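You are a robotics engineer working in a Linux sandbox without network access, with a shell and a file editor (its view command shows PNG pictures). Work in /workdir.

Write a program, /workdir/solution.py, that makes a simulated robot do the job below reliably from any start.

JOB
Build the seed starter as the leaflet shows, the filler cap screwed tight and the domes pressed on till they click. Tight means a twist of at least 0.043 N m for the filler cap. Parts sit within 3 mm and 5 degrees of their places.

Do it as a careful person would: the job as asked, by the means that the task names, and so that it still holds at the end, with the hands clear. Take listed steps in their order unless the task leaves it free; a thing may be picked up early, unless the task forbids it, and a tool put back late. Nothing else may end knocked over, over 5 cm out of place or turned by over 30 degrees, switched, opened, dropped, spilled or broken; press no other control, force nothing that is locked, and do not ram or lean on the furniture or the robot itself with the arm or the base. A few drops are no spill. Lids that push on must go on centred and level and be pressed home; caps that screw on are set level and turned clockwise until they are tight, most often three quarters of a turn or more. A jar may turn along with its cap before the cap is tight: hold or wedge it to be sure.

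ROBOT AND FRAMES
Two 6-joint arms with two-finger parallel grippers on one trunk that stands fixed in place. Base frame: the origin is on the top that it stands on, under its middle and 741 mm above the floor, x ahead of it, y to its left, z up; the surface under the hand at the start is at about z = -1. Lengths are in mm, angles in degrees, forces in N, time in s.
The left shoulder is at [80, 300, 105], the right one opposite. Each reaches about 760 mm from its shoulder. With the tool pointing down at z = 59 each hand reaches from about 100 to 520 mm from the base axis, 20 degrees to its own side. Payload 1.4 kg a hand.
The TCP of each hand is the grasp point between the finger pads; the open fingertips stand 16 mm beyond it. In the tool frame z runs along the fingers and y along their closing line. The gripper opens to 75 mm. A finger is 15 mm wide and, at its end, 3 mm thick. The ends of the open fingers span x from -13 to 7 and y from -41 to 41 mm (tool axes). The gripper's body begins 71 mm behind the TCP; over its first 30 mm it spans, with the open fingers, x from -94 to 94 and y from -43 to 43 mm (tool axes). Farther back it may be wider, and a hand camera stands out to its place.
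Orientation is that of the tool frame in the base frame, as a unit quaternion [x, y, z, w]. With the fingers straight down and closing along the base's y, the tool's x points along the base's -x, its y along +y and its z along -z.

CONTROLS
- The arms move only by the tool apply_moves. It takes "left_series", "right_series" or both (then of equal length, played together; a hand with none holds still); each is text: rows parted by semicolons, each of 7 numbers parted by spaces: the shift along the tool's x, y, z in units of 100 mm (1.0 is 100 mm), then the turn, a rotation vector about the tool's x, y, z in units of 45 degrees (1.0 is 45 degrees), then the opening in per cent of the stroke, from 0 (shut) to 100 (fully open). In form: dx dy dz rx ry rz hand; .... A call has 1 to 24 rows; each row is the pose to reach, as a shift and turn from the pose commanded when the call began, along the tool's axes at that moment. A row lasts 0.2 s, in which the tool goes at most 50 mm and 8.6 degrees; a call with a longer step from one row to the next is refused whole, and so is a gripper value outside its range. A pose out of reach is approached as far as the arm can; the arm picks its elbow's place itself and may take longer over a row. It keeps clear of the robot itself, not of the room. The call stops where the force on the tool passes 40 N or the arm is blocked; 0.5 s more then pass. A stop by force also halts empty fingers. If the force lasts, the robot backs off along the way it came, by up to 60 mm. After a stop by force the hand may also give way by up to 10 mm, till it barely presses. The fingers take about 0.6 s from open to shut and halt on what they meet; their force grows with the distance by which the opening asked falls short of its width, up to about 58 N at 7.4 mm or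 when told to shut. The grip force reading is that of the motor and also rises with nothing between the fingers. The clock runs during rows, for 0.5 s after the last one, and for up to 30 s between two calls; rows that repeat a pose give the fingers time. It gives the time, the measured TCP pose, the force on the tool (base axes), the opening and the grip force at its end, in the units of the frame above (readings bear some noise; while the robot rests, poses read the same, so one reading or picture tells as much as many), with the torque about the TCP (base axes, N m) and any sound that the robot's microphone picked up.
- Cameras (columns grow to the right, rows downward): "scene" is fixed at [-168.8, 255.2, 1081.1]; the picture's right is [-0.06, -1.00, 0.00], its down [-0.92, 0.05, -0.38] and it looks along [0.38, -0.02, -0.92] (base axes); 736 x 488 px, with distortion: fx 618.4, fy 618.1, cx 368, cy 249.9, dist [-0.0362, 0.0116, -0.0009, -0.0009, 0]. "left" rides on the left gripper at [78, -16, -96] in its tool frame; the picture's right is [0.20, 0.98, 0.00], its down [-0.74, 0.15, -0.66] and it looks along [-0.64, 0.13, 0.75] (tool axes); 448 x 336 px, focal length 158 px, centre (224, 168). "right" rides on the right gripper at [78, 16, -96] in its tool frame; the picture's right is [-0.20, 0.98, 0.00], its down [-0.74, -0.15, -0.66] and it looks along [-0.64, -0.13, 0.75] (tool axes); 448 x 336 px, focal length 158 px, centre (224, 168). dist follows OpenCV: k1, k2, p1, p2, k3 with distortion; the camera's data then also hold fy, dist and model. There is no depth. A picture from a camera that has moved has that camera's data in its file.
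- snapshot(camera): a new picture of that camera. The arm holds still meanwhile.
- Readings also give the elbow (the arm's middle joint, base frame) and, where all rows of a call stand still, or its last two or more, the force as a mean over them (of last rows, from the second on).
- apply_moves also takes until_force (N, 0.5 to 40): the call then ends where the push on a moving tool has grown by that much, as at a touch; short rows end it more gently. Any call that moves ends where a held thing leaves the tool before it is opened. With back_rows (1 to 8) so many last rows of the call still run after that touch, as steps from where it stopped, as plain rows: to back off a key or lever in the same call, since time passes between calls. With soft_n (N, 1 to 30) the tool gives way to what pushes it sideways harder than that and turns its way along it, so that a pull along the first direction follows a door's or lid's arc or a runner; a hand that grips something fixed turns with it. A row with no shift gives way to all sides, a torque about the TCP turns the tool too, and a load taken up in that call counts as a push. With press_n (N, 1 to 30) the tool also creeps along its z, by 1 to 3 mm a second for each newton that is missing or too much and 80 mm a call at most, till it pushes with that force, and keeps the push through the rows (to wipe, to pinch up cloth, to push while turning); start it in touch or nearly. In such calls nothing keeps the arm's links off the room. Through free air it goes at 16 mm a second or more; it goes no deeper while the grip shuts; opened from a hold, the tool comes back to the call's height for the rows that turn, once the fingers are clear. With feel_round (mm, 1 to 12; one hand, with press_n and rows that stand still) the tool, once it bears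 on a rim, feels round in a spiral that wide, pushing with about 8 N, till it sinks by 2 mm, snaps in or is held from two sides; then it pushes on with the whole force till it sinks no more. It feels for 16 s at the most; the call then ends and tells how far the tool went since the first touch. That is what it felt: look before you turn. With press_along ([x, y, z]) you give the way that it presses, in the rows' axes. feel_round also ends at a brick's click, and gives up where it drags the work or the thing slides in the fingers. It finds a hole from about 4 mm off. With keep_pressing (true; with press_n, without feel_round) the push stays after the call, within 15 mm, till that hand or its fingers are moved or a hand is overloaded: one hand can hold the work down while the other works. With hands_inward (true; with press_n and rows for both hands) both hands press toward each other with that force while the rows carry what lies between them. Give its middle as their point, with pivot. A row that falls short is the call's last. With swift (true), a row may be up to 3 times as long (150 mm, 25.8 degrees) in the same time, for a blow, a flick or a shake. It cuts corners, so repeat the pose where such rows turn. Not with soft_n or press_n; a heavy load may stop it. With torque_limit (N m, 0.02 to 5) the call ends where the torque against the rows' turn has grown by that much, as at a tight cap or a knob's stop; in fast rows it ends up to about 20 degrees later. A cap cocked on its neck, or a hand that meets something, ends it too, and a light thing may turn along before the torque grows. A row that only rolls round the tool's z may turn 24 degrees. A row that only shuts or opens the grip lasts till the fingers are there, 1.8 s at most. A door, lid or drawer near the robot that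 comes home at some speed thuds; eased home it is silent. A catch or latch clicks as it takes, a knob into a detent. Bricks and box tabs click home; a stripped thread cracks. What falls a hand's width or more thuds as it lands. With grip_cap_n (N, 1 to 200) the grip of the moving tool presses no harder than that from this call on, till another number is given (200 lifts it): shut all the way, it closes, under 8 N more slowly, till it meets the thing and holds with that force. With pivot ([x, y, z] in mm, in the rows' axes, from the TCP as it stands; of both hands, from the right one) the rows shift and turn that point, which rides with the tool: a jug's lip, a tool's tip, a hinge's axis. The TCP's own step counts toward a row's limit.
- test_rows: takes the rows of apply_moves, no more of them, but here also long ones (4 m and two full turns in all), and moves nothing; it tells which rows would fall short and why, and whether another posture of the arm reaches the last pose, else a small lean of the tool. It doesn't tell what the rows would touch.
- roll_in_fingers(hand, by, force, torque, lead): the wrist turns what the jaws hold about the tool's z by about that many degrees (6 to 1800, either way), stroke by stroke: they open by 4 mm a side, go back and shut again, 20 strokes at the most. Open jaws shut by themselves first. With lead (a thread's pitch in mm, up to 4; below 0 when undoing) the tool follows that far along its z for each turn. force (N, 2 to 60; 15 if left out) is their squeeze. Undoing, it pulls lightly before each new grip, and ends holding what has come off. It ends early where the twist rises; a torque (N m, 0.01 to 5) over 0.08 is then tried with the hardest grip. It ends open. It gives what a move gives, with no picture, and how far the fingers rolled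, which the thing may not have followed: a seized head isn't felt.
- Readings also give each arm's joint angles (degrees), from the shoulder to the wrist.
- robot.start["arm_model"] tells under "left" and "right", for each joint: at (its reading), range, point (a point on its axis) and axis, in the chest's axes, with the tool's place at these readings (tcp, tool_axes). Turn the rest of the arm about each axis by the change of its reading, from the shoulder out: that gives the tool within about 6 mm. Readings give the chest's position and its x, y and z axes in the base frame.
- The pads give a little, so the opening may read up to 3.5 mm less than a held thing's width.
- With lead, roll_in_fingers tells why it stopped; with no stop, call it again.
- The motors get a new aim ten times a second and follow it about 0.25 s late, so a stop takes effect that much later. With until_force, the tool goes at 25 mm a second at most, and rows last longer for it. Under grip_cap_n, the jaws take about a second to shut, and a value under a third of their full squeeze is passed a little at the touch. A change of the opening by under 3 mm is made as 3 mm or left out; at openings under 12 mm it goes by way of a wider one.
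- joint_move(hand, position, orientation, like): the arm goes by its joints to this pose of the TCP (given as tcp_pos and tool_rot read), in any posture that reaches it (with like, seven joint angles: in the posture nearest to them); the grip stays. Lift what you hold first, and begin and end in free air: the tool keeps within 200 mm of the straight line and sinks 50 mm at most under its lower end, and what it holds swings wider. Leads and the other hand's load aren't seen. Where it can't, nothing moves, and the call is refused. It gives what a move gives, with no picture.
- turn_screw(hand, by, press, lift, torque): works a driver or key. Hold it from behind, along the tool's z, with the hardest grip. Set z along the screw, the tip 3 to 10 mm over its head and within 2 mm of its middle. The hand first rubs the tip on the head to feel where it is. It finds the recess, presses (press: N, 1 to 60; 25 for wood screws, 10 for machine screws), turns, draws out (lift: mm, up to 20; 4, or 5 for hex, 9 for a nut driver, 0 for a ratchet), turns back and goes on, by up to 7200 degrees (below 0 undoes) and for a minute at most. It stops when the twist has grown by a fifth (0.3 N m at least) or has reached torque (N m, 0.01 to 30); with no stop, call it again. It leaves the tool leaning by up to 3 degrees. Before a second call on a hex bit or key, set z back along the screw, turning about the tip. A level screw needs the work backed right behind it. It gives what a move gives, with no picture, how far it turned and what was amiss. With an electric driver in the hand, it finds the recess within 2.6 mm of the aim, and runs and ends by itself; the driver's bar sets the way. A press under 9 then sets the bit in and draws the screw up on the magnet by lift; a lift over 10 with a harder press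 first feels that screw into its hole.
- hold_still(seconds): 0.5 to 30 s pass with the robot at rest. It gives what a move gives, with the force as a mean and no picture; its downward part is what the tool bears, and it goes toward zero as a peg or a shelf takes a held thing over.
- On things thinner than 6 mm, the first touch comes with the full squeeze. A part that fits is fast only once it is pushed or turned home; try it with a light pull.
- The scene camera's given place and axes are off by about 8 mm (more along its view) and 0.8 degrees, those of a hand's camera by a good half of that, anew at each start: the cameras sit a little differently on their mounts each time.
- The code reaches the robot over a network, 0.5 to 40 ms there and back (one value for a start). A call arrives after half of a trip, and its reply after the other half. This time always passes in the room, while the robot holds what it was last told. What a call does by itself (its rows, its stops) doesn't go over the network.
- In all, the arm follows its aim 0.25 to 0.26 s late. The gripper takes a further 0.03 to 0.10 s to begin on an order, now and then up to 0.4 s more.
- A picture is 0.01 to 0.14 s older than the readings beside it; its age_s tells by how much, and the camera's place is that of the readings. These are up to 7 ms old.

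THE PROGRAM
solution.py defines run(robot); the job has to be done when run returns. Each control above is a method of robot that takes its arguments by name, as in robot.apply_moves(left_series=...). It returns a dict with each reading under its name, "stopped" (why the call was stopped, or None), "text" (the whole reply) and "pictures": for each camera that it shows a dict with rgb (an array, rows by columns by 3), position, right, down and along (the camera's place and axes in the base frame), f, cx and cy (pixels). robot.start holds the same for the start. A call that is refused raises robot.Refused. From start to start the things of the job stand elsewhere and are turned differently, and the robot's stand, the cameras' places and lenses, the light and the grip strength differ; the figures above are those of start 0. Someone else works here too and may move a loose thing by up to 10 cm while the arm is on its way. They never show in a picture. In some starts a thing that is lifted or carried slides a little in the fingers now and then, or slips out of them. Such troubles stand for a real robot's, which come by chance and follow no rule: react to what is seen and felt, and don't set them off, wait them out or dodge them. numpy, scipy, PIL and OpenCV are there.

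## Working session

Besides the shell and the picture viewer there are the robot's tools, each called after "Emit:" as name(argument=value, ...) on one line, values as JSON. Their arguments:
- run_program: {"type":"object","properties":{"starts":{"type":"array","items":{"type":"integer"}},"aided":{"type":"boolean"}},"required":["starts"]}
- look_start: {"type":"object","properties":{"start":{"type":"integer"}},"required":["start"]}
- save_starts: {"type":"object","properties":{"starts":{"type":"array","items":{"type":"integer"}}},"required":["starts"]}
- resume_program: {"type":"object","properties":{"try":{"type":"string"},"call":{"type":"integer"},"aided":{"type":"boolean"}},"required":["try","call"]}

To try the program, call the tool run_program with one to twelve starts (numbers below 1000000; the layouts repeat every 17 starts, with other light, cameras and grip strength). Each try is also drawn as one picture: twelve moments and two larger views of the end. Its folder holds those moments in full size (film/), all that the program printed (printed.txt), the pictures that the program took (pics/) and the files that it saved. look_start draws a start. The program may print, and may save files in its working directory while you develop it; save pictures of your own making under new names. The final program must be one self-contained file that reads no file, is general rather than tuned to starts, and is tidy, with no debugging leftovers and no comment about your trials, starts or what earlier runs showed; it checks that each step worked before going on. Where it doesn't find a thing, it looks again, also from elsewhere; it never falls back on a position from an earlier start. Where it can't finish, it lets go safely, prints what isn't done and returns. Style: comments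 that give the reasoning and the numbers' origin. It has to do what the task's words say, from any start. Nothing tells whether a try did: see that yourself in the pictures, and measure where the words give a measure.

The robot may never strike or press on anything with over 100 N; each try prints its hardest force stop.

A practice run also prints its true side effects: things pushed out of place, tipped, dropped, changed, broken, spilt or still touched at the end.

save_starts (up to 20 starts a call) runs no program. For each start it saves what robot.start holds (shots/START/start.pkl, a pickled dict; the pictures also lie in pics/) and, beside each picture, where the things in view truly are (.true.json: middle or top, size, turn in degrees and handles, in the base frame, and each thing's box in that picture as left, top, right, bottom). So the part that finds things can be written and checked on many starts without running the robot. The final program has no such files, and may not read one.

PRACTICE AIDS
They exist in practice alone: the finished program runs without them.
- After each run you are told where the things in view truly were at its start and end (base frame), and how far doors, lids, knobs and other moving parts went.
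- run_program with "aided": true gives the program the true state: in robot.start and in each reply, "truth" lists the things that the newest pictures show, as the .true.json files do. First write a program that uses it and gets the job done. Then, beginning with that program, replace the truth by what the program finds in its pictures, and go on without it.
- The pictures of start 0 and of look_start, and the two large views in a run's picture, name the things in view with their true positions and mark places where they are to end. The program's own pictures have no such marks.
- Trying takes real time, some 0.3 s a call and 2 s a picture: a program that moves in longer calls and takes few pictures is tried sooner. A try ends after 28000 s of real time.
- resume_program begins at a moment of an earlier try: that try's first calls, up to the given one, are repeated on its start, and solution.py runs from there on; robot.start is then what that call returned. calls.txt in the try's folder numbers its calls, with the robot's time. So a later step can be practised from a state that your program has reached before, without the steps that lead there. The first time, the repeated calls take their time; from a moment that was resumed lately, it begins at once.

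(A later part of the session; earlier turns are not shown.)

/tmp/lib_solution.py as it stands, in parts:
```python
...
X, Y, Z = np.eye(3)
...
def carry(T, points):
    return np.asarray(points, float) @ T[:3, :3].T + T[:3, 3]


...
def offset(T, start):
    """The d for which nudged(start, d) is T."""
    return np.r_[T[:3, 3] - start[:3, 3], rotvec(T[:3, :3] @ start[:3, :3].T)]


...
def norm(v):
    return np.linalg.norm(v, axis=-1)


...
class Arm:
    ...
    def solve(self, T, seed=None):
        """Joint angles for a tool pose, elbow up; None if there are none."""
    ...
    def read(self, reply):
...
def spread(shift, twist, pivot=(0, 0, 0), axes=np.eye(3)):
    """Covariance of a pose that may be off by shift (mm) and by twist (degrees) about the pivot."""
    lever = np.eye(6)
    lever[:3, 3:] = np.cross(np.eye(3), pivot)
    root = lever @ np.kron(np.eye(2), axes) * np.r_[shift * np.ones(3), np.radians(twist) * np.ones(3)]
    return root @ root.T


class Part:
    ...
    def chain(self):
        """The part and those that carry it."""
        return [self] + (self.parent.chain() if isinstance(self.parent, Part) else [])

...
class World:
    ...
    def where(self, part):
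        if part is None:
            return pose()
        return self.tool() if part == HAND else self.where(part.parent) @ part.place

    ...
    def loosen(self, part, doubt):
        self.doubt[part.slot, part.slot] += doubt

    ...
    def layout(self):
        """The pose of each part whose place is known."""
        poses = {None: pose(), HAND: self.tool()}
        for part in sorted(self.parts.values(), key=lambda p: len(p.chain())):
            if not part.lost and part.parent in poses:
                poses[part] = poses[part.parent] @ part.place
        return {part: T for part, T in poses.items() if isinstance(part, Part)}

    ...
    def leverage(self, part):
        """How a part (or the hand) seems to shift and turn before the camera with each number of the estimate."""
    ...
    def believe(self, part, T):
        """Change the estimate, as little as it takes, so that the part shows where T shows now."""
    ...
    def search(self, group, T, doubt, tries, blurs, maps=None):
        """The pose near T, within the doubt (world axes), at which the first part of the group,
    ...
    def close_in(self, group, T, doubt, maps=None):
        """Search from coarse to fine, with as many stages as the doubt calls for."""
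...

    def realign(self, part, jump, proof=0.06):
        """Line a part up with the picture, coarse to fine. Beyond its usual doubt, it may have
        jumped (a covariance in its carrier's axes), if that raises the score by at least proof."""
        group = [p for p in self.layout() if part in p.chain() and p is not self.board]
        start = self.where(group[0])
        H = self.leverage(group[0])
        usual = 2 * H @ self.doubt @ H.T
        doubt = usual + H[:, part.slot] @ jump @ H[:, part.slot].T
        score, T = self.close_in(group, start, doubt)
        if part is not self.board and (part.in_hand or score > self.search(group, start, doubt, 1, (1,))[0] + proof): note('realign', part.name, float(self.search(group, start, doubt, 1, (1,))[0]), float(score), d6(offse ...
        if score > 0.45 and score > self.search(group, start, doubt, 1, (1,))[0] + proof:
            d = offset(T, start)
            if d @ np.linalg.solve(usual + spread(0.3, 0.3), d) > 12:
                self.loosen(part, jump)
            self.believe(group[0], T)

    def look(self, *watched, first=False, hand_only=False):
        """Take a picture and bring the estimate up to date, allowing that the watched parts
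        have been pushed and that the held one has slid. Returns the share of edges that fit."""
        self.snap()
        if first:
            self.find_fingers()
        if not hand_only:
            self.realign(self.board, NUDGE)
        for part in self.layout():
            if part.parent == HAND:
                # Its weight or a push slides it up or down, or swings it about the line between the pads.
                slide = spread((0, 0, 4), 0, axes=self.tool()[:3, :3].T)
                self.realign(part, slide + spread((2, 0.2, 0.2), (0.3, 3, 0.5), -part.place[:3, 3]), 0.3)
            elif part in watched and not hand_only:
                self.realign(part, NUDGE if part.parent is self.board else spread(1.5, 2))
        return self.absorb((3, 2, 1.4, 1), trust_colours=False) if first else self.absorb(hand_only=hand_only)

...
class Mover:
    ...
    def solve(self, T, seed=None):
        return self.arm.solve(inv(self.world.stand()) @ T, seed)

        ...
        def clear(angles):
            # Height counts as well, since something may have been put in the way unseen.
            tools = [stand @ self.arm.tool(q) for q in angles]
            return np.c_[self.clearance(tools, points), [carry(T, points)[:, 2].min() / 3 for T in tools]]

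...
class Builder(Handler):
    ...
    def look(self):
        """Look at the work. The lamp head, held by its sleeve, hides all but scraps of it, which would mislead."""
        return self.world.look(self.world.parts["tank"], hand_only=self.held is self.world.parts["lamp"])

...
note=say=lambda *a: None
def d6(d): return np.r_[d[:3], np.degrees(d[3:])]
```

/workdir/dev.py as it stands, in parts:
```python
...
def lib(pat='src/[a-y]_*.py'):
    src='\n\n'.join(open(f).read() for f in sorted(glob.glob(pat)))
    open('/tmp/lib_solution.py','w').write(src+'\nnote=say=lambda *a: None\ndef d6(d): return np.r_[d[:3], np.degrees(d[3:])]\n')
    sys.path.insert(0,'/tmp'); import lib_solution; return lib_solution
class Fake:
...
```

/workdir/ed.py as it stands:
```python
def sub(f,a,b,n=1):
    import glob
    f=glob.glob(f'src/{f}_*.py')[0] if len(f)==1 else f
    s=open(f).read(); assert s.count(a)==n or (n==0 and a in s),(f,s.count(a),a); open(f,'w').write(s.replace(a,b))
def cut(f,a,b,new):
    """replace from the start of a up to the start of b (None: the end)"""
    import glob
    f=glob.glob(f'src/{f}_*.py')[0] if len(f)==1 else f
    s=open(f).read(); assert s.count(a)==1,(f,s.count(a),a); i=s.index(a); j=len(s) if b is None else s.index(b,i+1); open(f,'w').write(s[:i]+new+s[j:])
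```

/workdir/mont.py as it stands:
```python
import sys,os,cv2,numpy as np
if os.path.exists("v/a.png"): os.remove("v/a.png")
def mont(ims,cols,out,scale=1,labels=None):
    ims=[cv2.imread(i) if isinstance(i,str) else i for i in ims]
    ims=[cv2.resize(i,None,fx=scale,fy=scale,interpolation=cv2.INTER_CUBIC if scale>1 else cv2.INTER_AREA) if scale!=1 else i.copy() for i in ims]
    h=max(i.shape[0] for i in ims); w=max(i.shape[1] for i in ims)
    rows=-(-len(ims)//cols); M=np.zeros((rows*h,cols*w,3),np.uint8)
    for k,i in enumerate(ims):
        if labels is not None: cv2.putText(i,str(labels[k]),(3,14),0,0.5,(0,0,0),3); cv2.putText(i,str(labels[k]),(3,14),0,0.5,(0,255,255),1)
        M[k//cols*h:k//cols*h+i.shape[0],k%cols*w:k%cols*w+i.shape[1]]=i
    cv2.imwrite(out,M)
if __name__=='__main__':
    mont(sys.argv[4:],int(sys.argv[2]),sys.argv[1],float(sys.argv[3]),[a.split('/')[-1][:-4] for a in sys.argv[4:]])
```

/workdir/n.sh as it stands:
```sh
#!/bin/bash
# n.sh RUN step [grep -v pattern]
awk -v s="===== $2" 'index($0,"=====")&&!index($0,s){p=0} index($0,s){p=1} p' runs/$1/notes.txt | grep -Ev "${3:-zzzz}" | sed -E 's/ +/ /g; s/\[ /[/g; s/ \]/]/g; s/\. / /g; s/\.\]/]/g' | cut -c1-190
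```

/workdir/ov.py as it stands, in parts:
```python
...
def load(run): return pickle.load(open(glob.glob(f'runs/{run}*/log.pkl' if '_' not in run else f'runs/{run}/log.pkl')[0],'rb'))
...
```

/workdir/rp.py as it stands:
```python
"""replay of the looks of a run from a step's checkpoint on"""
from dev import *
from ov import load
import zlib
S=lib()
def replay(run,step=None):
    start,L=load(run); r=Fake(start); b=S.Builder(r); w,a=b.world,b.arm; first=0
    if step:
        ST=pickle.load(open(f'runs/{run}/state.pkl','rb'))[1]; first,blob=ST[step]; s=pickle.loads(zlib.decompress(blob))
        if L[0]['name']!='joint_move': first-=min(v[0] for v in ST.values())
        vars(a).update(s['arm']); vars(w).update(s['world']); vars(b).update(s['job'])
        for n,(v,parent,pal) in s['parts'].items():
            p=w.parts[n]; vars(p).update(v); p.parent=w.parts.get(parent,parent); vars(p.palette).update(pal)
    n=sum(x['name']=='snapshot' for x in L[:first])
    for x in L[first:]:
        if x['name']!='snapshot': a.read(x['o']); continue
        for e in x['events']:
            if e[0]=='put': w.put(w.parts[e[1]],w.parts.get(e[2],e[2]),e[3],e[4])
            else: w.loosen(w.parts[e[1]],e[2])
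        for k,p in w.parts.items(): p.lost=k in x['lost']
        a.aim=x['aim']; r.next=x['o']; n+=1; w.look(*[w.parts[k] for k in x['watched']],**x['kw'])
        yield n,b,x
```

View /workdir/v/a.png

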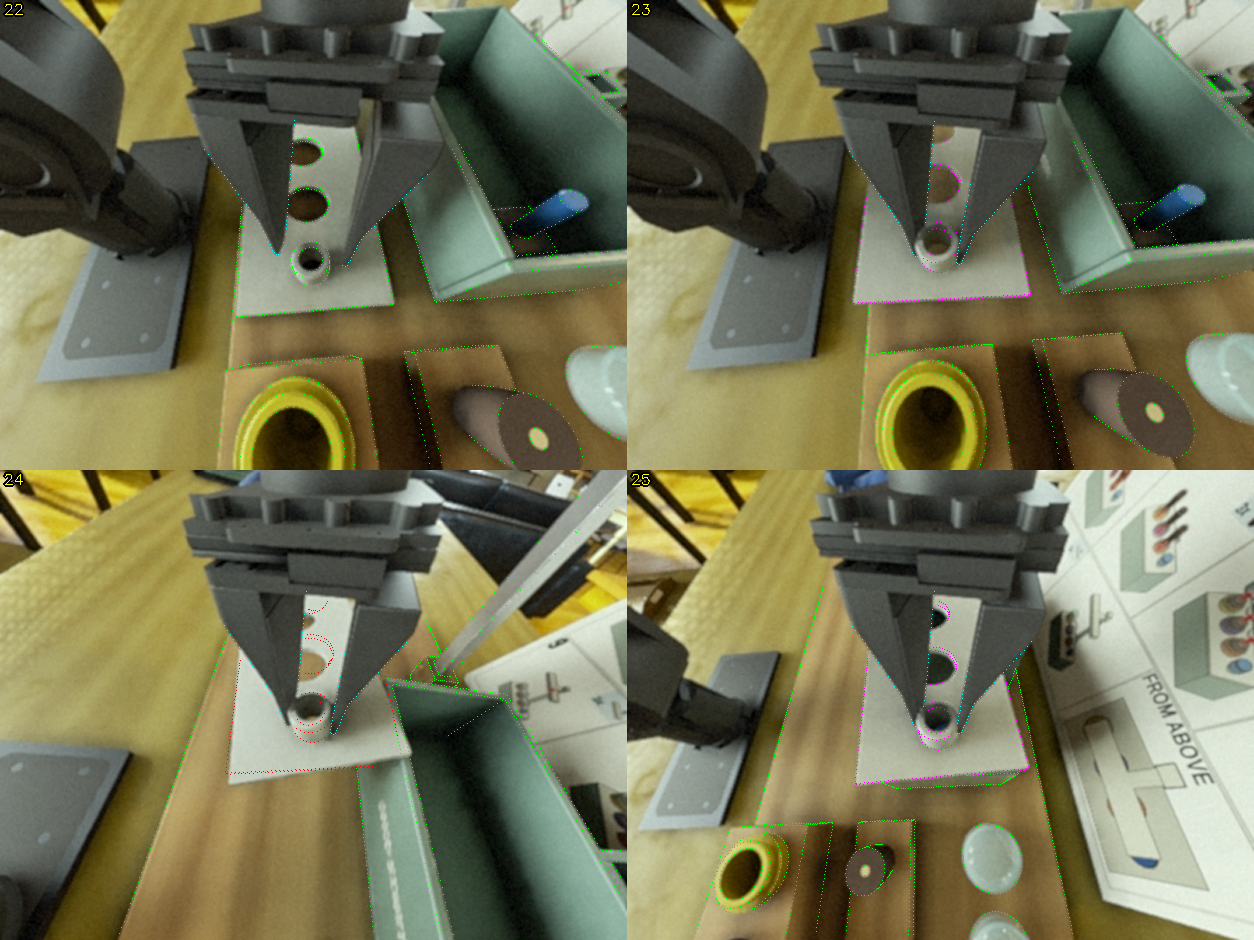

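```bash
cd /workdir && ./n.sh 026_start47 deck 'guess|realign| at |press' | sed -E 's/look(#[0-9]+) [0-9.]+/\1/; s/deck:[0-9]+//' | cut -c1-150 | grep -B1 -E 'probe|lowered|pushed' | grep -v '^--'; ./n.sh 026_start47 lamp 'guess|realign| at |press|settle' | sed -E 's/look(#[0-9]+) [0-9.]+/\1/; s/lamp:[0-9]+//' | cut -c1-150 | tail -62 | head -42
```

```text
[73] #22 /0.75/0.82 | err [-4.1 1.6 -0] true 350 409 97 tilt 0 yaw -87
[73] probe 0.04 [-1.4 -0.6 2.3]
[89] #25 /0.75/0.81 tank:198/0.17/0.70 | err [-3.4 2.4 0.4] true 351 408 97 tilt 0 yaw -87
[89] probe 0.48 [-3.9 -2.5 1.7]
[105] #28 /0.75/0.80 tank:198/0.20/0.69 | err [-3.5 1.7 0.9] true 350 409 96 tilt 1 yaw -87
[105] probe -0.02 [-3.4 -1.6 3.8]
[114] #31 /0.74/0.80 | err [-3.4 2.5 0.6] true 351 409 96 tilt 1 yaw -87
[114] probe -0.34 [-5.9 -2.9 -0.2]
[121] #34 /0.75/0.81 | err [-3.5 2.4 0.4] true 351 410 97 tilt 0 yaw -87
[121] probe 0.42 [-6.2 -3.5 1.4]
[134] #37 /0.71/0.81 | err [-4.3 2.2 0.5] true 350 408 96 tilt 0 yaw -87
[134] probe -0.46 [-3.2 -1.5 2.6]
[156] #40 /0.65/0.81 | err [1.1 1 1.9] true 348 409 96 tilt 0 yaw -87
[156] probe 1.02 [-4 -2 0.7]
[163] #43 /0.75/0.79 | err [0 0.2 1] true 345 410 92 tilt 1 yaw -87
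[163] probe -3.98 [-0.7 0.3 3.5]
[164] lowered 3.48 [-2.5 -1.6 6.1]
[165] pushed 3.43 [1.9 0.2 10.8]
[179] #47 /0.76/0.82 | err [-0.3 0.7 1] true 346 410 92 tilt 0 yaw -87
[179] probe -3.93 [0.4 -1.1 0.7]
[180] lowered 1.29 [-4.5 -2.3 2.6]
[226] ===== lamp call 226
[226] turn round 40.65 [199.3 610.9] -51.86 0.04 [-30 -29.2 18.7] 12.00
[228] #56 | err [0.7 0.8 -0.2] true 275 686 21 tilt 0 yaw -177
[230] #57 | err [0.9 0.9 -0.3] true 275 686 21 tilt 0 yaw -177
[235] #58 /0.82/0.62 | err [1.8 0.8 -0.5] true 275 686 48 tilt 0 yaw -177
[238] #59 /0.81/0.60 | err [0.2 1.6 -0.5] true 206 611 38 tilt 1 yaw -52
[242] grip 40.34 [-68.1 7 125.2 14 72.5 -24.8]
[244] #60 | err [1.3 1.8 -0.3] true 206 609 21 tilt 0 yaw -52
[246] #61 | err [1.4 1.9 -0.2] true 206 609 21 tilt 0 yaw -52
[250] #62 /0.63/0.63 | err [1.5 16.1 0.2] true 206 609 48 tilt 0 yaw -51
[250] in hand [0.1 -0.6 1.1 1.7 0.1 -0.2] 27.80
[253] #63 /0.63/0.62 tank:31/0.28/0.18 deck:51/0.24/0.46 | err [2 13.1 -0.3] true 378 390 263 tilt 12 yaw -93
[255] touch [2.5 5.3 -11.7] [-13.7 7.9 -0.5] [-0.7 0.3 -0.4]
[256] slid [-0.7 -2.7 -12.5] [-14.9 7.5 0.1] [6.9 -2.2 3.2]
[257] half [0.1 -3.2 -4.9] [-5.3 3.9 -0.4] [4.7 0.3 3.7]
[258] upright [2.2 0.1 -6.3] [0.9 0.1 -0.3] [4.4 0.6 3.5]
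[259] #64 /0.56/0.59 deck:30/0.38/0.12 | err [1.5 14 0.9] true 371 394 240 tilt 3 yaw -93
[259] probe -6.40 [4.4 0.6 3.5]
[260] lowered 16.46 [2 -0.3 4.8]
[261] pushed -10.17 [-0.3 -0.1 0.1]
[262] ===== lamp call 262
[265] #65 /0.64/0.61 tank:31/0.24/0.21 deck:51/0.23/0.42 | err [1.7 13.6 -0] true 378 390 263 tilt 12 yaw -94
[268] touch [3.7 2.7 -8.4] [-13 7.6 -0.4] [-2.3 -0.2 -2]
[269] slid [0.7 -3.4 -9.8] [-14.1 6.8 0.1] [6.1 -2.7 3.6]
[270] half [1.1 -2.3 -8.9] [-5.9 3.8 -0.3] [3.5 -0.6 4]
[271] upright [1.7 0.9 -9.6] [0.5 -0.1 -0.2] [3.9 1.2 3.4]
[272] #66 /0.57/0.62 deck:33/0.32/0.18 | err [1.4 13.5 0.7] true 372 395 237 tilt 3 yaw -93
[272] probe -9.66 [3.9 1.2 3.4]
[273] lowered 13.83 [3.2 -1.7 5.8]
[274] pushed 13.95 [-1.3 -1.5 6.6]
[276] pushed 9.38 [-0.1 -1.1 6.1]
[278] pushed 9.88 [-0.1 -0.5 6.1]
[280] pushed 7.89 [-1.7 -1.2 6.2]
[282] pushed 8.21 [-2.1 -1.4 4.9]
[284] pushed 5.56 [0.6 -0.7 6.6]
[286] pushed 4.74 [-1 -1.2 5.5]
[290] #67 /0.65/0.62 | err [2.2 1.7 0.1] true 225 533 36 tilt 2 yaw -58
[294] ===== lamp call 294
[294] grip 40.23 [-58.7 -5.5 138.1 12.9 74.2 -22.1]
[296] #68 | err [1 0.7 -0.4] true 224 534 21 tilt 0 yaw -58
[298] #69 | err [1 0.9 -0.3] true 224 534 21 tilt 0 yaw -58
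[305] #70 /0.77/0.60 | err [0.2 1 0.6] true 222 530 46 tilt 1 yaw -59
```

```bash
cd /workdir && cat > jumps.py <<'E'
"""jumps of the tank's estimate, seen from the readings, between looks"""
import pickle,glob,sys,numpy as np
np.set_printoptions(precision=1,suppress=True)
for d in sorted(sum([glob.glob(f'runs/{p}*') for p in sys.argv[1:]],[])):
    s,L=pickle.load(open(d+'/log.pkl','rb')); X=[x for x in L if 'poses' in x]; o=[]
    for n,(a,b) in enumerate(zip(X,X[1:]),2):
        for k in('board','tank'):
            if n>7 and k in a['poses'] and k in b['poses']:
                j=b['poses'][k][:3,3]-a['poses'][k][:3,3]
                if np.linalg.norm(j)>2.5: o.append(f"#{n}{b['focus'][:4]}:{k[0]}{j.round().astype(int)}".replace('  ',' ').replace('[ ','[')); break
    print(d[5:],*o[:10])
E
python jumps.py 023 025 026; python ov.py 026_start47 61-62 -z 1.4 -k 2; cp v/a.png v/b.png; ./n.sh 026_start47 deck 'guess|press' | head -22 | cut -c1-150
```

```text
023_start26
023_start27
023_start29
023_start32
025_start36
025_start37
025_start38 #19deck:t[5 0 0] #20deck:t[-7 -1 0]
025_start39
025_start40
025_start41
025_start42
025_start45 #21deck:t[5 -1 0] #24deck:t[-5 1 0]
026_start44 #26deck:t[5 3 0] #27deck:t[3 9 0] #28deck:t[-8 -7 0] #29deck:t[0 3 0] #30deck:t[5 -3 0] #31deck:t[-5 3 0] #32deck:t[4 -2 0] #36deck:t[-3 2 0] #39deck:t[2 -2 0] #49deck:t[2 4 0]
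026_start47 #19deck:t[4 -1 0] #39deck:t[-5 1 0] #62lamp:b[0 -12  0] #67lamp:b[-1 12 0]
[43] ===== deck call 43
[43] grip 37.71 [-42.5 -2.2 130 52.7 90.3 -39.3]
[46] look#16 0.79 | err [0.1 0.8 0.7] true 204 402 22 tilt 0 yaw -87
[46] at deck 531.19 0.84 0.77
[48] look#17 0.78 | err [0 0.8 0.7] true 204 402 22 tilt 0 yaw -87
[48] at deck 511.94 0.83 0.78
[48] settle True 0 [-1.6 -1.2 -1.6 -0.2 0.3 0.2] -> [-1.6 -1.2 -1.6 -0.2 0.3 0.2]
[52] settle False 3 [1.1 1.4 -2.9 0 0 -0] -> [1.7 0.6 -2.7 0 -0.1 0.4]
[55] realign deck 0.96 1.23 [-2 0.1 1 -0 0.2 -0.4]
[55] look#18 0.75 deck:451/0.76/0.80 | err [0.4 0.1 0.1] true 206 404 48 tilt 0 yaw -87
[55] in hand [0 -1 2.6 0.1 0 -0] 21.80
[58] realign deck 1.12 1.15 [-0.7 0.1 0.6 0 0.2 0.2]
[58] realign tank 0.82 0.89 [4.7 -2.7 0.3 -0 -0.1 -0.1]
[58] look#19 0.77 deck:450/0.75/0.80 | err [-4.8 0.6 0.1] true 349 413 116 tilt 0 yaw -87
[58] at tank 295.99 0.80 0.71
[60] realign deck 1.14 1.17 [-0.8 0 0.7 0 0.2 -0]
[60] look#20 0.79 deck:450/0.75/0.81 | err [-4.3 1.1 0.4] true 353 411 100 tilt 0 yaw -87
[63] settle True 3 [-3.2 -1.8 -3.5 -0.2 0.3 -0.1] -> [-1 -0.1 -9.5 -0.2 0.8 -0.1]
[64] realign deck 1.13 1.15 [-0.6 0.1 0.7 0 -0.2 -0.1]
[64] look#21 0.78 deck:449/0.75/0.80 | err [-4.4 1.7 0.5] true 351 409 106 tilt 1 yaw -87
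[71] settle True 7 [-1.2 -0.4 -9.6 -0.2 0.8 -0] -> [-0.5 0 -5.3 -0.1 0.2 0]
[73] realign deck 1.12 1.16 [-0.3 -0.1 0.3 0.2 -0.3 0.1]
```

View /workdir/v/b.png

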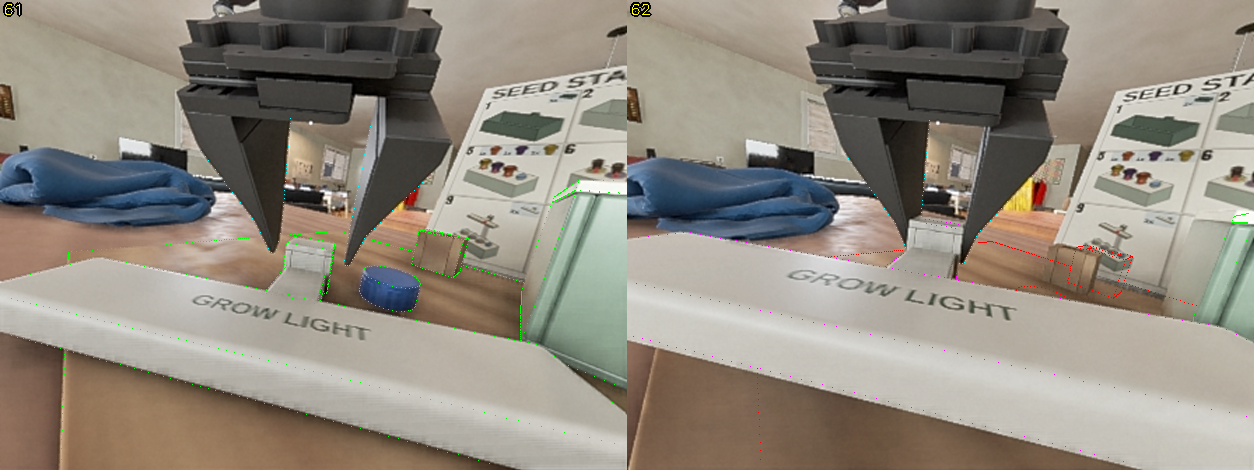

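```bash
cd /workdir && cat > /tmp/q.py <<'E'
import glob,re,numpy as np
for f in sorted(glob.glob('runs/02[1-6]*/notes.txt')):
    if '026_start44' in f: continue
    L=open(f).read().split('\n')
    for i,l in enumerate(L):
        m=re.search(r'realign (.*) (-?[\d.]+) (-?[\d.]+) \[(.*)\]',l)
        if not m: continue
        a,b=float(m[2]),float(m[3]); d=np.array(m[4].split(),float)
        nx=next((x for x in L[i:] if 'look#' in x),None)
        if nx and m[1]+':' not in nx and np.linalg.norm(d[:3])>2.5 and not re.match('pellet|dome|cap',m[1]):
            print(f[5:16],m[1],a,b,re.sub(' +',' ',m[4]),'|',re.sub(' +',' ',nx.split('| err')[-1].split('true')[0]))
E
python /tmp/q.py | head -50
```

```text
021_start24 pump 1.01 1.15  1.5 1.3 -2.9 -0.1 0.1 0.1 |  [-0.6 1.9 0.5] 
021_start25 mast 0.78 0.87  3.7 -1.1 -1.2 -0.1 0.2 -0.6 |  [-0.7 1.2 -0.8] 
021_start25 mast 0.82 0.92  4.5 0.7 -1.3 -0.1 0.1 3.1 |  [-1.4 1.3 -0.8] 
021_start25 tank 0.0 0.09 -4.1 -2.4 -0. -0.1 0. 2.2 |  [-0. 0.4 -0.6] 
021_start28 tank 0.75 0.9 -0.7 -2.7 -0.5 -0.2 1. 0.2 |  [-0.3 0. -0.5] 
022_start24 mast 0.69 0.78  1.8 1.3 -1.7 -0.2 2. 1.8 |  [-1.7 -0. 0.5] 
022_start26 tank 0.73 0.82 -1.4 4.5 -0.3 -0.2 0.1 0.1 |  [ 0.5 -5.1 0.2] 
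022_start26 tank 0.55 0.72  3.4 -0.8 -0.9 0. -0.1 -0.5 |  [ 0.8 -5.2 0.5] 
022_start26 tank 0.58 0.72  2.5 -0.5 -0.4 -0.1 -0.2 -0.1 |  [ 0.5 -5.2 0.3] 
022_start26 tank 0.68 0.83  0.2 -5.1 -0.6 0.1 0.1 -0.1 |  [-0.6 -0.2 -1.8] 
022_start26 tank 0.74 0.91 -0.5 3.3 1.4 0.1 0.1 -0.1 |  [-0.2 -2.2 -1.9] 
022_start26 tank 0.79 0.96 -0.4 1.8 2.5 0.4 0. -0.2 |  [-1.3 -4.5 -1.3] 
022_start26 yellow basket 0.96 1.12 -1.6 -1.2 -2.8 -1. 2.2 1.3 |  [ 1.1 -4.7 -0.9] 
022_start27 tank 0.85 0.92 -0.2 -2.5 -0. -0. 0.1 0.2 |  [-0.5 -1.5 -0.3] 
022_start27 tank 0.86 0.92 -0.5 -2.5 -0.1 -0.1 -0. 0.2 |  [-0.6 -1.6 -0.3] 
022_start27 tank 0.75 0.9 -0.8 -2.8 -0.2 -0.2 -0. -0.1 |  [-0.4 -1.5 -1.7] 
022_start27 tank 0.77 0.86 -0.8 -2.5 0.1 0. -0.3 0.3 |  [-1. -2.2 -0.6] 
022_start27 tank 0.65 0.82 -1. -2.4 -0.5 0. -0.1 -0.5 |  [-0.1 -1.7 -1.3] 
022_start27 tank 0.53 0.88 -1.8 -2.2 0.1 0. 0. -0.3 |  [-0.1 -1.6 -1.3] 
022_start27 tank 0.71 0.83 -1.2 -2.1 0.8 0. -0.1 -0.5 |  [-0.8 -1.3 -1.4] 
022_start27 tank 0.79 0.91 -1.3 -2.3 -0.5 -0.2 0.3 -0.3 |  [ 1.4 1.7 -1. ] 
022_start30 pump 0.97 1.04  0.7 1.9 -3.2 -0.4 0.3 -0.8 |  [-1.2 1. 0.5] 
022_start31 pump 0.92 1.03  0.6 1.6 -2. 0. -0. 0.7 |  [-0.2 0.4 -0.4] 
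022_start31 mast 0.5 0.58  3.2 0.4 -0.5 -0.1 1.1 2.7 |  [ 0.6 -0.1 -0.1] 
022_start31 tank 0.17 0.28  5.3 2.7 1.8 -0.3 -0.3 2.2 |  [-0.1 -0.3 -0.3] 
022_start32 pump 0.95 1.07  0.9 1.6 -2.5 -0.2 0.3 -1.4 |  [-1.4 0.3 0.6] 
022_start33 pump 0.73 0.8  0.4 2.5 -1.6 1.1 -1.1 1.6 |  [ 0.4 -1.3 -1.4] 
023_start26 mast 0.6 0.71  4.5 0. -0.1 -0.2 -0. -0.9 |  [ 0.8 0.4 -0.8] 
023_start26 lamp 0.59 0.74  2. 0.7 -2.2 0.3 -1. 0.7 |  [ 1.1 -0. -0.5] 
023_start27 mast 0.68 0.74  2.1 -0.4 -1.4 -0.3 0.2 1.3 |  [1.1 0.5 0.2] 
023_start27 mast 0.63 0.71  3.4 0. -1.4 0.1 -0.3 1.8 |  [-0.4 0.4 0.6] 
023_start29 mast 0.7 0.77  7.7 0.8 -0.1 0. -0.2 0.  |  [-2. 0.5 -0. ] 
023_start32 pump 0.96 1.06  0.7 1.5 -2.5 -0.2 0.2 -0.6 |  [-1.6 0.5 0.6] 
023_start32 pump 0.97 1.07  1. 1.2 -2.6 -0.1 -0.2 -1.2 |  [-1.6 0.4 0.6] 
024_start34 pump 0.3 0.68  5.4 -4.8 0.6 -2.2 -1.9 3.5 |  [ 5.3 -2. -9.6] 
024_start34 pump 0.59 0.7  2.3 -0.9 3.1 -2.3 -0.9 4.5 |  [ 4.1 -1.5 -8.4] 
024_start34 pump 0.45 0.53 -2.2 1.6 -0.6 2.2 -2.1 -0.3 |  [-5. -1.2 -3.9] 
025_start36 pump 1.02 1.14  0.8 1.5 -2.4 -0.4 0.2 -0.4 |  [-0.2 0.9 -0.6] 
025_start36 pump 0.69 0.86 -1.7 -2.4 1.7 -1.8 -0.2 -0.8 |  [ 0. -1.1 -1.4] 
025_start36 tank 0.96 1.03 -0.2 3.1 0.3 0.1 0.2 -0.  |  [-0.5 0.1 0. ] 
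025_start36 mast 0.82 0.93  4.7 0.8 -1.1 0.1 -0. 1.6 |  [ 0.3 0. -0.7] 
025_start37 mast 0.69 0.76  4.4 0.6 -0. -0.1 0.1 0.6 |  [ 1.1 0.9 -0.9] 
025_start38 tank 0.81 0.96  4.5 -1.9 -0.7 -0.1 0.1 0.1 |  [-6.4 -1. 0.8] 
025_start38 tank 0.52 0.9 -5.4 -1. 0.2 0. -0. -0.2 |  [ 0.9 -0.1 0.8] 
025_start39 pump 0.77 0.9 -0.8 -2.1 1.4 -1. -0.1 -0.1 |  [ 1.2 -0.9 -1.5] 
025_start39 mast 0.66 0.73  2.8 0.3 -1.3 -0.2 0.2 1.2 |  [-1.8 1.2 -0.4] 
025_start40 mast 0.75 0.83  4.9 -0.4 -0.2 -0.2 -0. 0.2 |  [-1.5 0.7 -0.4] 
025_start41 pump 0.93 1.03  0.7 1.9 -2.8 0. -0. -0.8 |  [0.1 1.6 0.5] 
025_start42 pump 0.57 0.64  4.7 -1.2 -1.8 -1.5 -4.4 -2.3 |  [-0.5 -0.9 -1.3] 
025_start42 mast 0.75 0.84  4.9 -0.3 -1.2 -0.2 0.3 1.9 |  [-1.8 0.6 -0.8] 
```

```bash
cd /workdir && cat > /tmp/e.py <<'E'
from ed import *
cut('d','    def realign(self','    def look(self','''    def realign(self, part, jump):
        """Line a part up with the picture, coarse to fine. Beyond its usual doubt, it may have jumped (a covariance
        in its carrier's axes). That needs clear proof: one edge laid on its neighbour can fit a little better, too."""
        group = [p for p in self.layout() if part in p.chain() and p is not self.board]
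        start = self.where(group[0])
        H = self.leverage(group[0])
        usual = 2 * H @ self.doubt @ H.T
        doubt = usual + H[:, part.slot] @ jump @ H[:, part.slot].T
        score, T = self.close_in(group, start, doubt)
        gain, d = score - self.search(group, start, doubt, 1, (1,))[0], offset(T, start)
        jumped = d @ np.linalg.solve(usual + spread(0.3, 0.3), d) > 12
        if score > 0.45 and gain > 0.15: note('realign', part.name, float(score - gain), float(score), d6(d), 'J' * int(jumped))  # dev
        if score > 0.45 and gain > (0.28 if jumped or part.in_hand else 0.06):
            if jumped:
                self.loosen(part, jump)
            self.believe(group[0], T)

''')
sub('d','''-part.place[:3, 3]), 0.3)''','''-part.place[:3, 3]))''')
E
PYTHONPATH=. python /tmp/e.py
cat > rs.py <<'E'
"""replay whole runs; report big errors against the truth and accepted or refused jumps"""
from rp import *
np.set_printoptions(precision=1)
for run in sys.argv[1:]:
    G=[]; S.note=lambda *a: G.append(a); KN={}; E=[]; out=[]
    for n,b,x in replay(run):
        w=b.world; lay=w.layout(); tr=x['o'].get('truth') or []
        KN.update({t['name']:t for t in tr if t['name'].endswith('tank')}); tr=tr+list(KN.values())
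        def true(p):
            c=S.carry(lay[p],p.box.mean(0)*w.scale)-w.errors[38]*S.Z
            if p.kind=='deck': c[2]-=3.9
            t=min((t for t in tr if t['name'].endswith({'lamp':'head'}.get(p.kind,p.kind)) and 'centre' in t),key=lambda t:S.norm(t['centre']-c),default=None)
            return c-t['centre'] if t else None
        p=w.parts.get(x['focus']); e=None
        if p in lay and true(p) is not None and w.parts['tank'] in lay:
            e=true(p)-true(w.parts['tank'])
            if S.norm(e)<25: E.append(e)
            if 3.6<S.norm(e)<25: out.append(f'#{n}{p.name[:4]}{e.round().astype(int)}')
        for g in G:
            if g[0]=='realign' and g[-1] and not w.parts[g[1]].in_hand and n>1 and g[3]-g[2]>.2: out.append(f'#{n}J{g[1][:4]}{g[2]:.2f}>{g[3]:.2f}{g[4][:3].round().astype(int)}')
        G.clear()
    print(run,np.sqrt((np.array(E)**2).mean(0)).round(2).tolist(),len(out),' '.join(out[:9]).replace('[ ','[').replace('  ',' '),flush=True)
E
sed -i "s#/tmp/lib_solution.py'#/tmp/lib_solution%d.py'%os.getpid()#; s#import lib_solution; return lib_solution#return __import__('lib_solution%d'%os.getpid())#; s#^import glob,#import os,glob,#" dev.py
export OMP_NUM_THREADS=1 OPENBLAS_NUM_THREADS=1; (python rs.py 026_start47 025_start38 025_start36 025_start39 025_start41 023_start26 > /tmp/a.txt 2>&1 &  python rs.py 026_start44 025_start45 025_start37 025_start40 025_start42 023_start29 > /tmp/b.txt 2>&1; wait); cat /tmp/a.txt /tmp/b.txt
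```

```text
026_start47 [0.75, 0.73, 0.73] 0 
025_start38 [0.78, 0.74, 0.67] 5 #35Jcap1.16>1.38[0 -2 -3] #37Jcap1.14>1.40[0 0 -3] #39Jcap1.20>1.41[0 0 -2] #92Jdome0.95>1.17[3 1 -3] #108Jdome0.96>1.21[3 -1 -3]
025_start36 [0.87, 0.68, 0.88] 2 #38Jcap1.10>1.45[0 0 -3] #94Jdome1.04>1.24[1 0 -1]
025_start39 [1.62, 0.99, 0.87] 9 #39Jcap1.21>1.41[1 -1 -3] #43Jcap1.12>1.46[0 0 -2] #58oran[2 -3 -1] #59oran[2 -3 -1] #60oran[3 -3 -2] #67pell[3 -1 -1] #74pell[4 -1 0] #81pell[5 -2 -1] #85Jpell0.61>1.07[2 1 0]
025_start41 [0.88, 1.01, 0.72] 1 #38Jcap1.13>1.43[0 0 -3]
023_start26 [1.19, 0.9, 1.18] 5 #36Jcap1.14>1.41[0 0 -2] #38Jcap1.16>1.38[1 -1 -4] #40Jcap1.13>1.38[0 1 -1] #77Jpell0.77>1.11[2 1 -1] #108Jdome0.73>1.03[2 1 -2]
026_start44 [2.46, 5.28, 2.19] 71 #24deck[5 -1 12] #24Jboar0.51>0.73[0 -5 -2] #25deck[2 -1 3] #30deck[-1 -7 1] #30Jtank0.63>0.94[4 6 -1] #31deck[-1 -8 1] #32deck[-4 -7 1] #32Jtank0.50>0.93[4 -1 0] #33deck[-4 -7 1]
025_start45 [1.11, 0.91, 0.87] 9 #39Jcap1.16>1.42[1 1 -2] #41Jcap1.13>1.46[0 0 -2] #78Jpell0.67>1.13[1 3 -2] #85Jpell0.61>1.06[0 1 -1] #121lamp[3 2 -1] #122lamp[3 3 0] #123lamp[3 2 0] #123Jboar0.24>0.55[2 0 0] #126Jboar0.41>0.81[0 0 -1]
025_start37 [1.68, 1.35, 1.15] 14 #10pump[1 4 -2] #32Jcap1.10>1.35[2 -1 -3] #34Jcap1.17>1.37[1 -1 -3] #36Jcap1.14>1.39[1 -1 -3] #55oran[-4 1 -1] #56oran[-4 1 -1] #57oran[-4 0 -2] #80pell[2 2 -2] #116lamp[3 2 0]
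025_start40 [0.8, 0.84, 0.99] 4 #41Jcap1.27>1.48[0 -1 -3] #43Jcap1.23>1.50[1 -1 -3] #47Jcap1.28>1.49[0 1 -2] #130Jlamp0.49>0.79[2 2 -2]
025_start42 [0.99, 0.89, 0.95] 9 #52Jcap1.05>1.41[1 -1 -3] #54Jcap1.16>1.39[1 0 -1] #56Jcap1.07>1.39[1 0 -3] #58Jcap1.08>1.36[-1 0 -1] #68purp[2 -2 -2] #93Jpell0.58>1.04[-1 1 0] #96pell[3 -2 -2] #100Jpell0.72>0.93[4 -2 -2] #116Jdome0.80>1.03[2 1 -3]
023_start29 [1.29, 0.88, 0.83] 7 #40Jcap1.14>1.39[1 -1 -3] #42Jcap1.21>1.41[0 -1 -3] #44Jcap1.09>1.35[-1 1 -2] #61oran[2 -3 -1] #86Jpell0.82>1.03[1 2 0] #105dome[3 -1 -1] #110Jdome0.80>1.01[1 1 -3]
```

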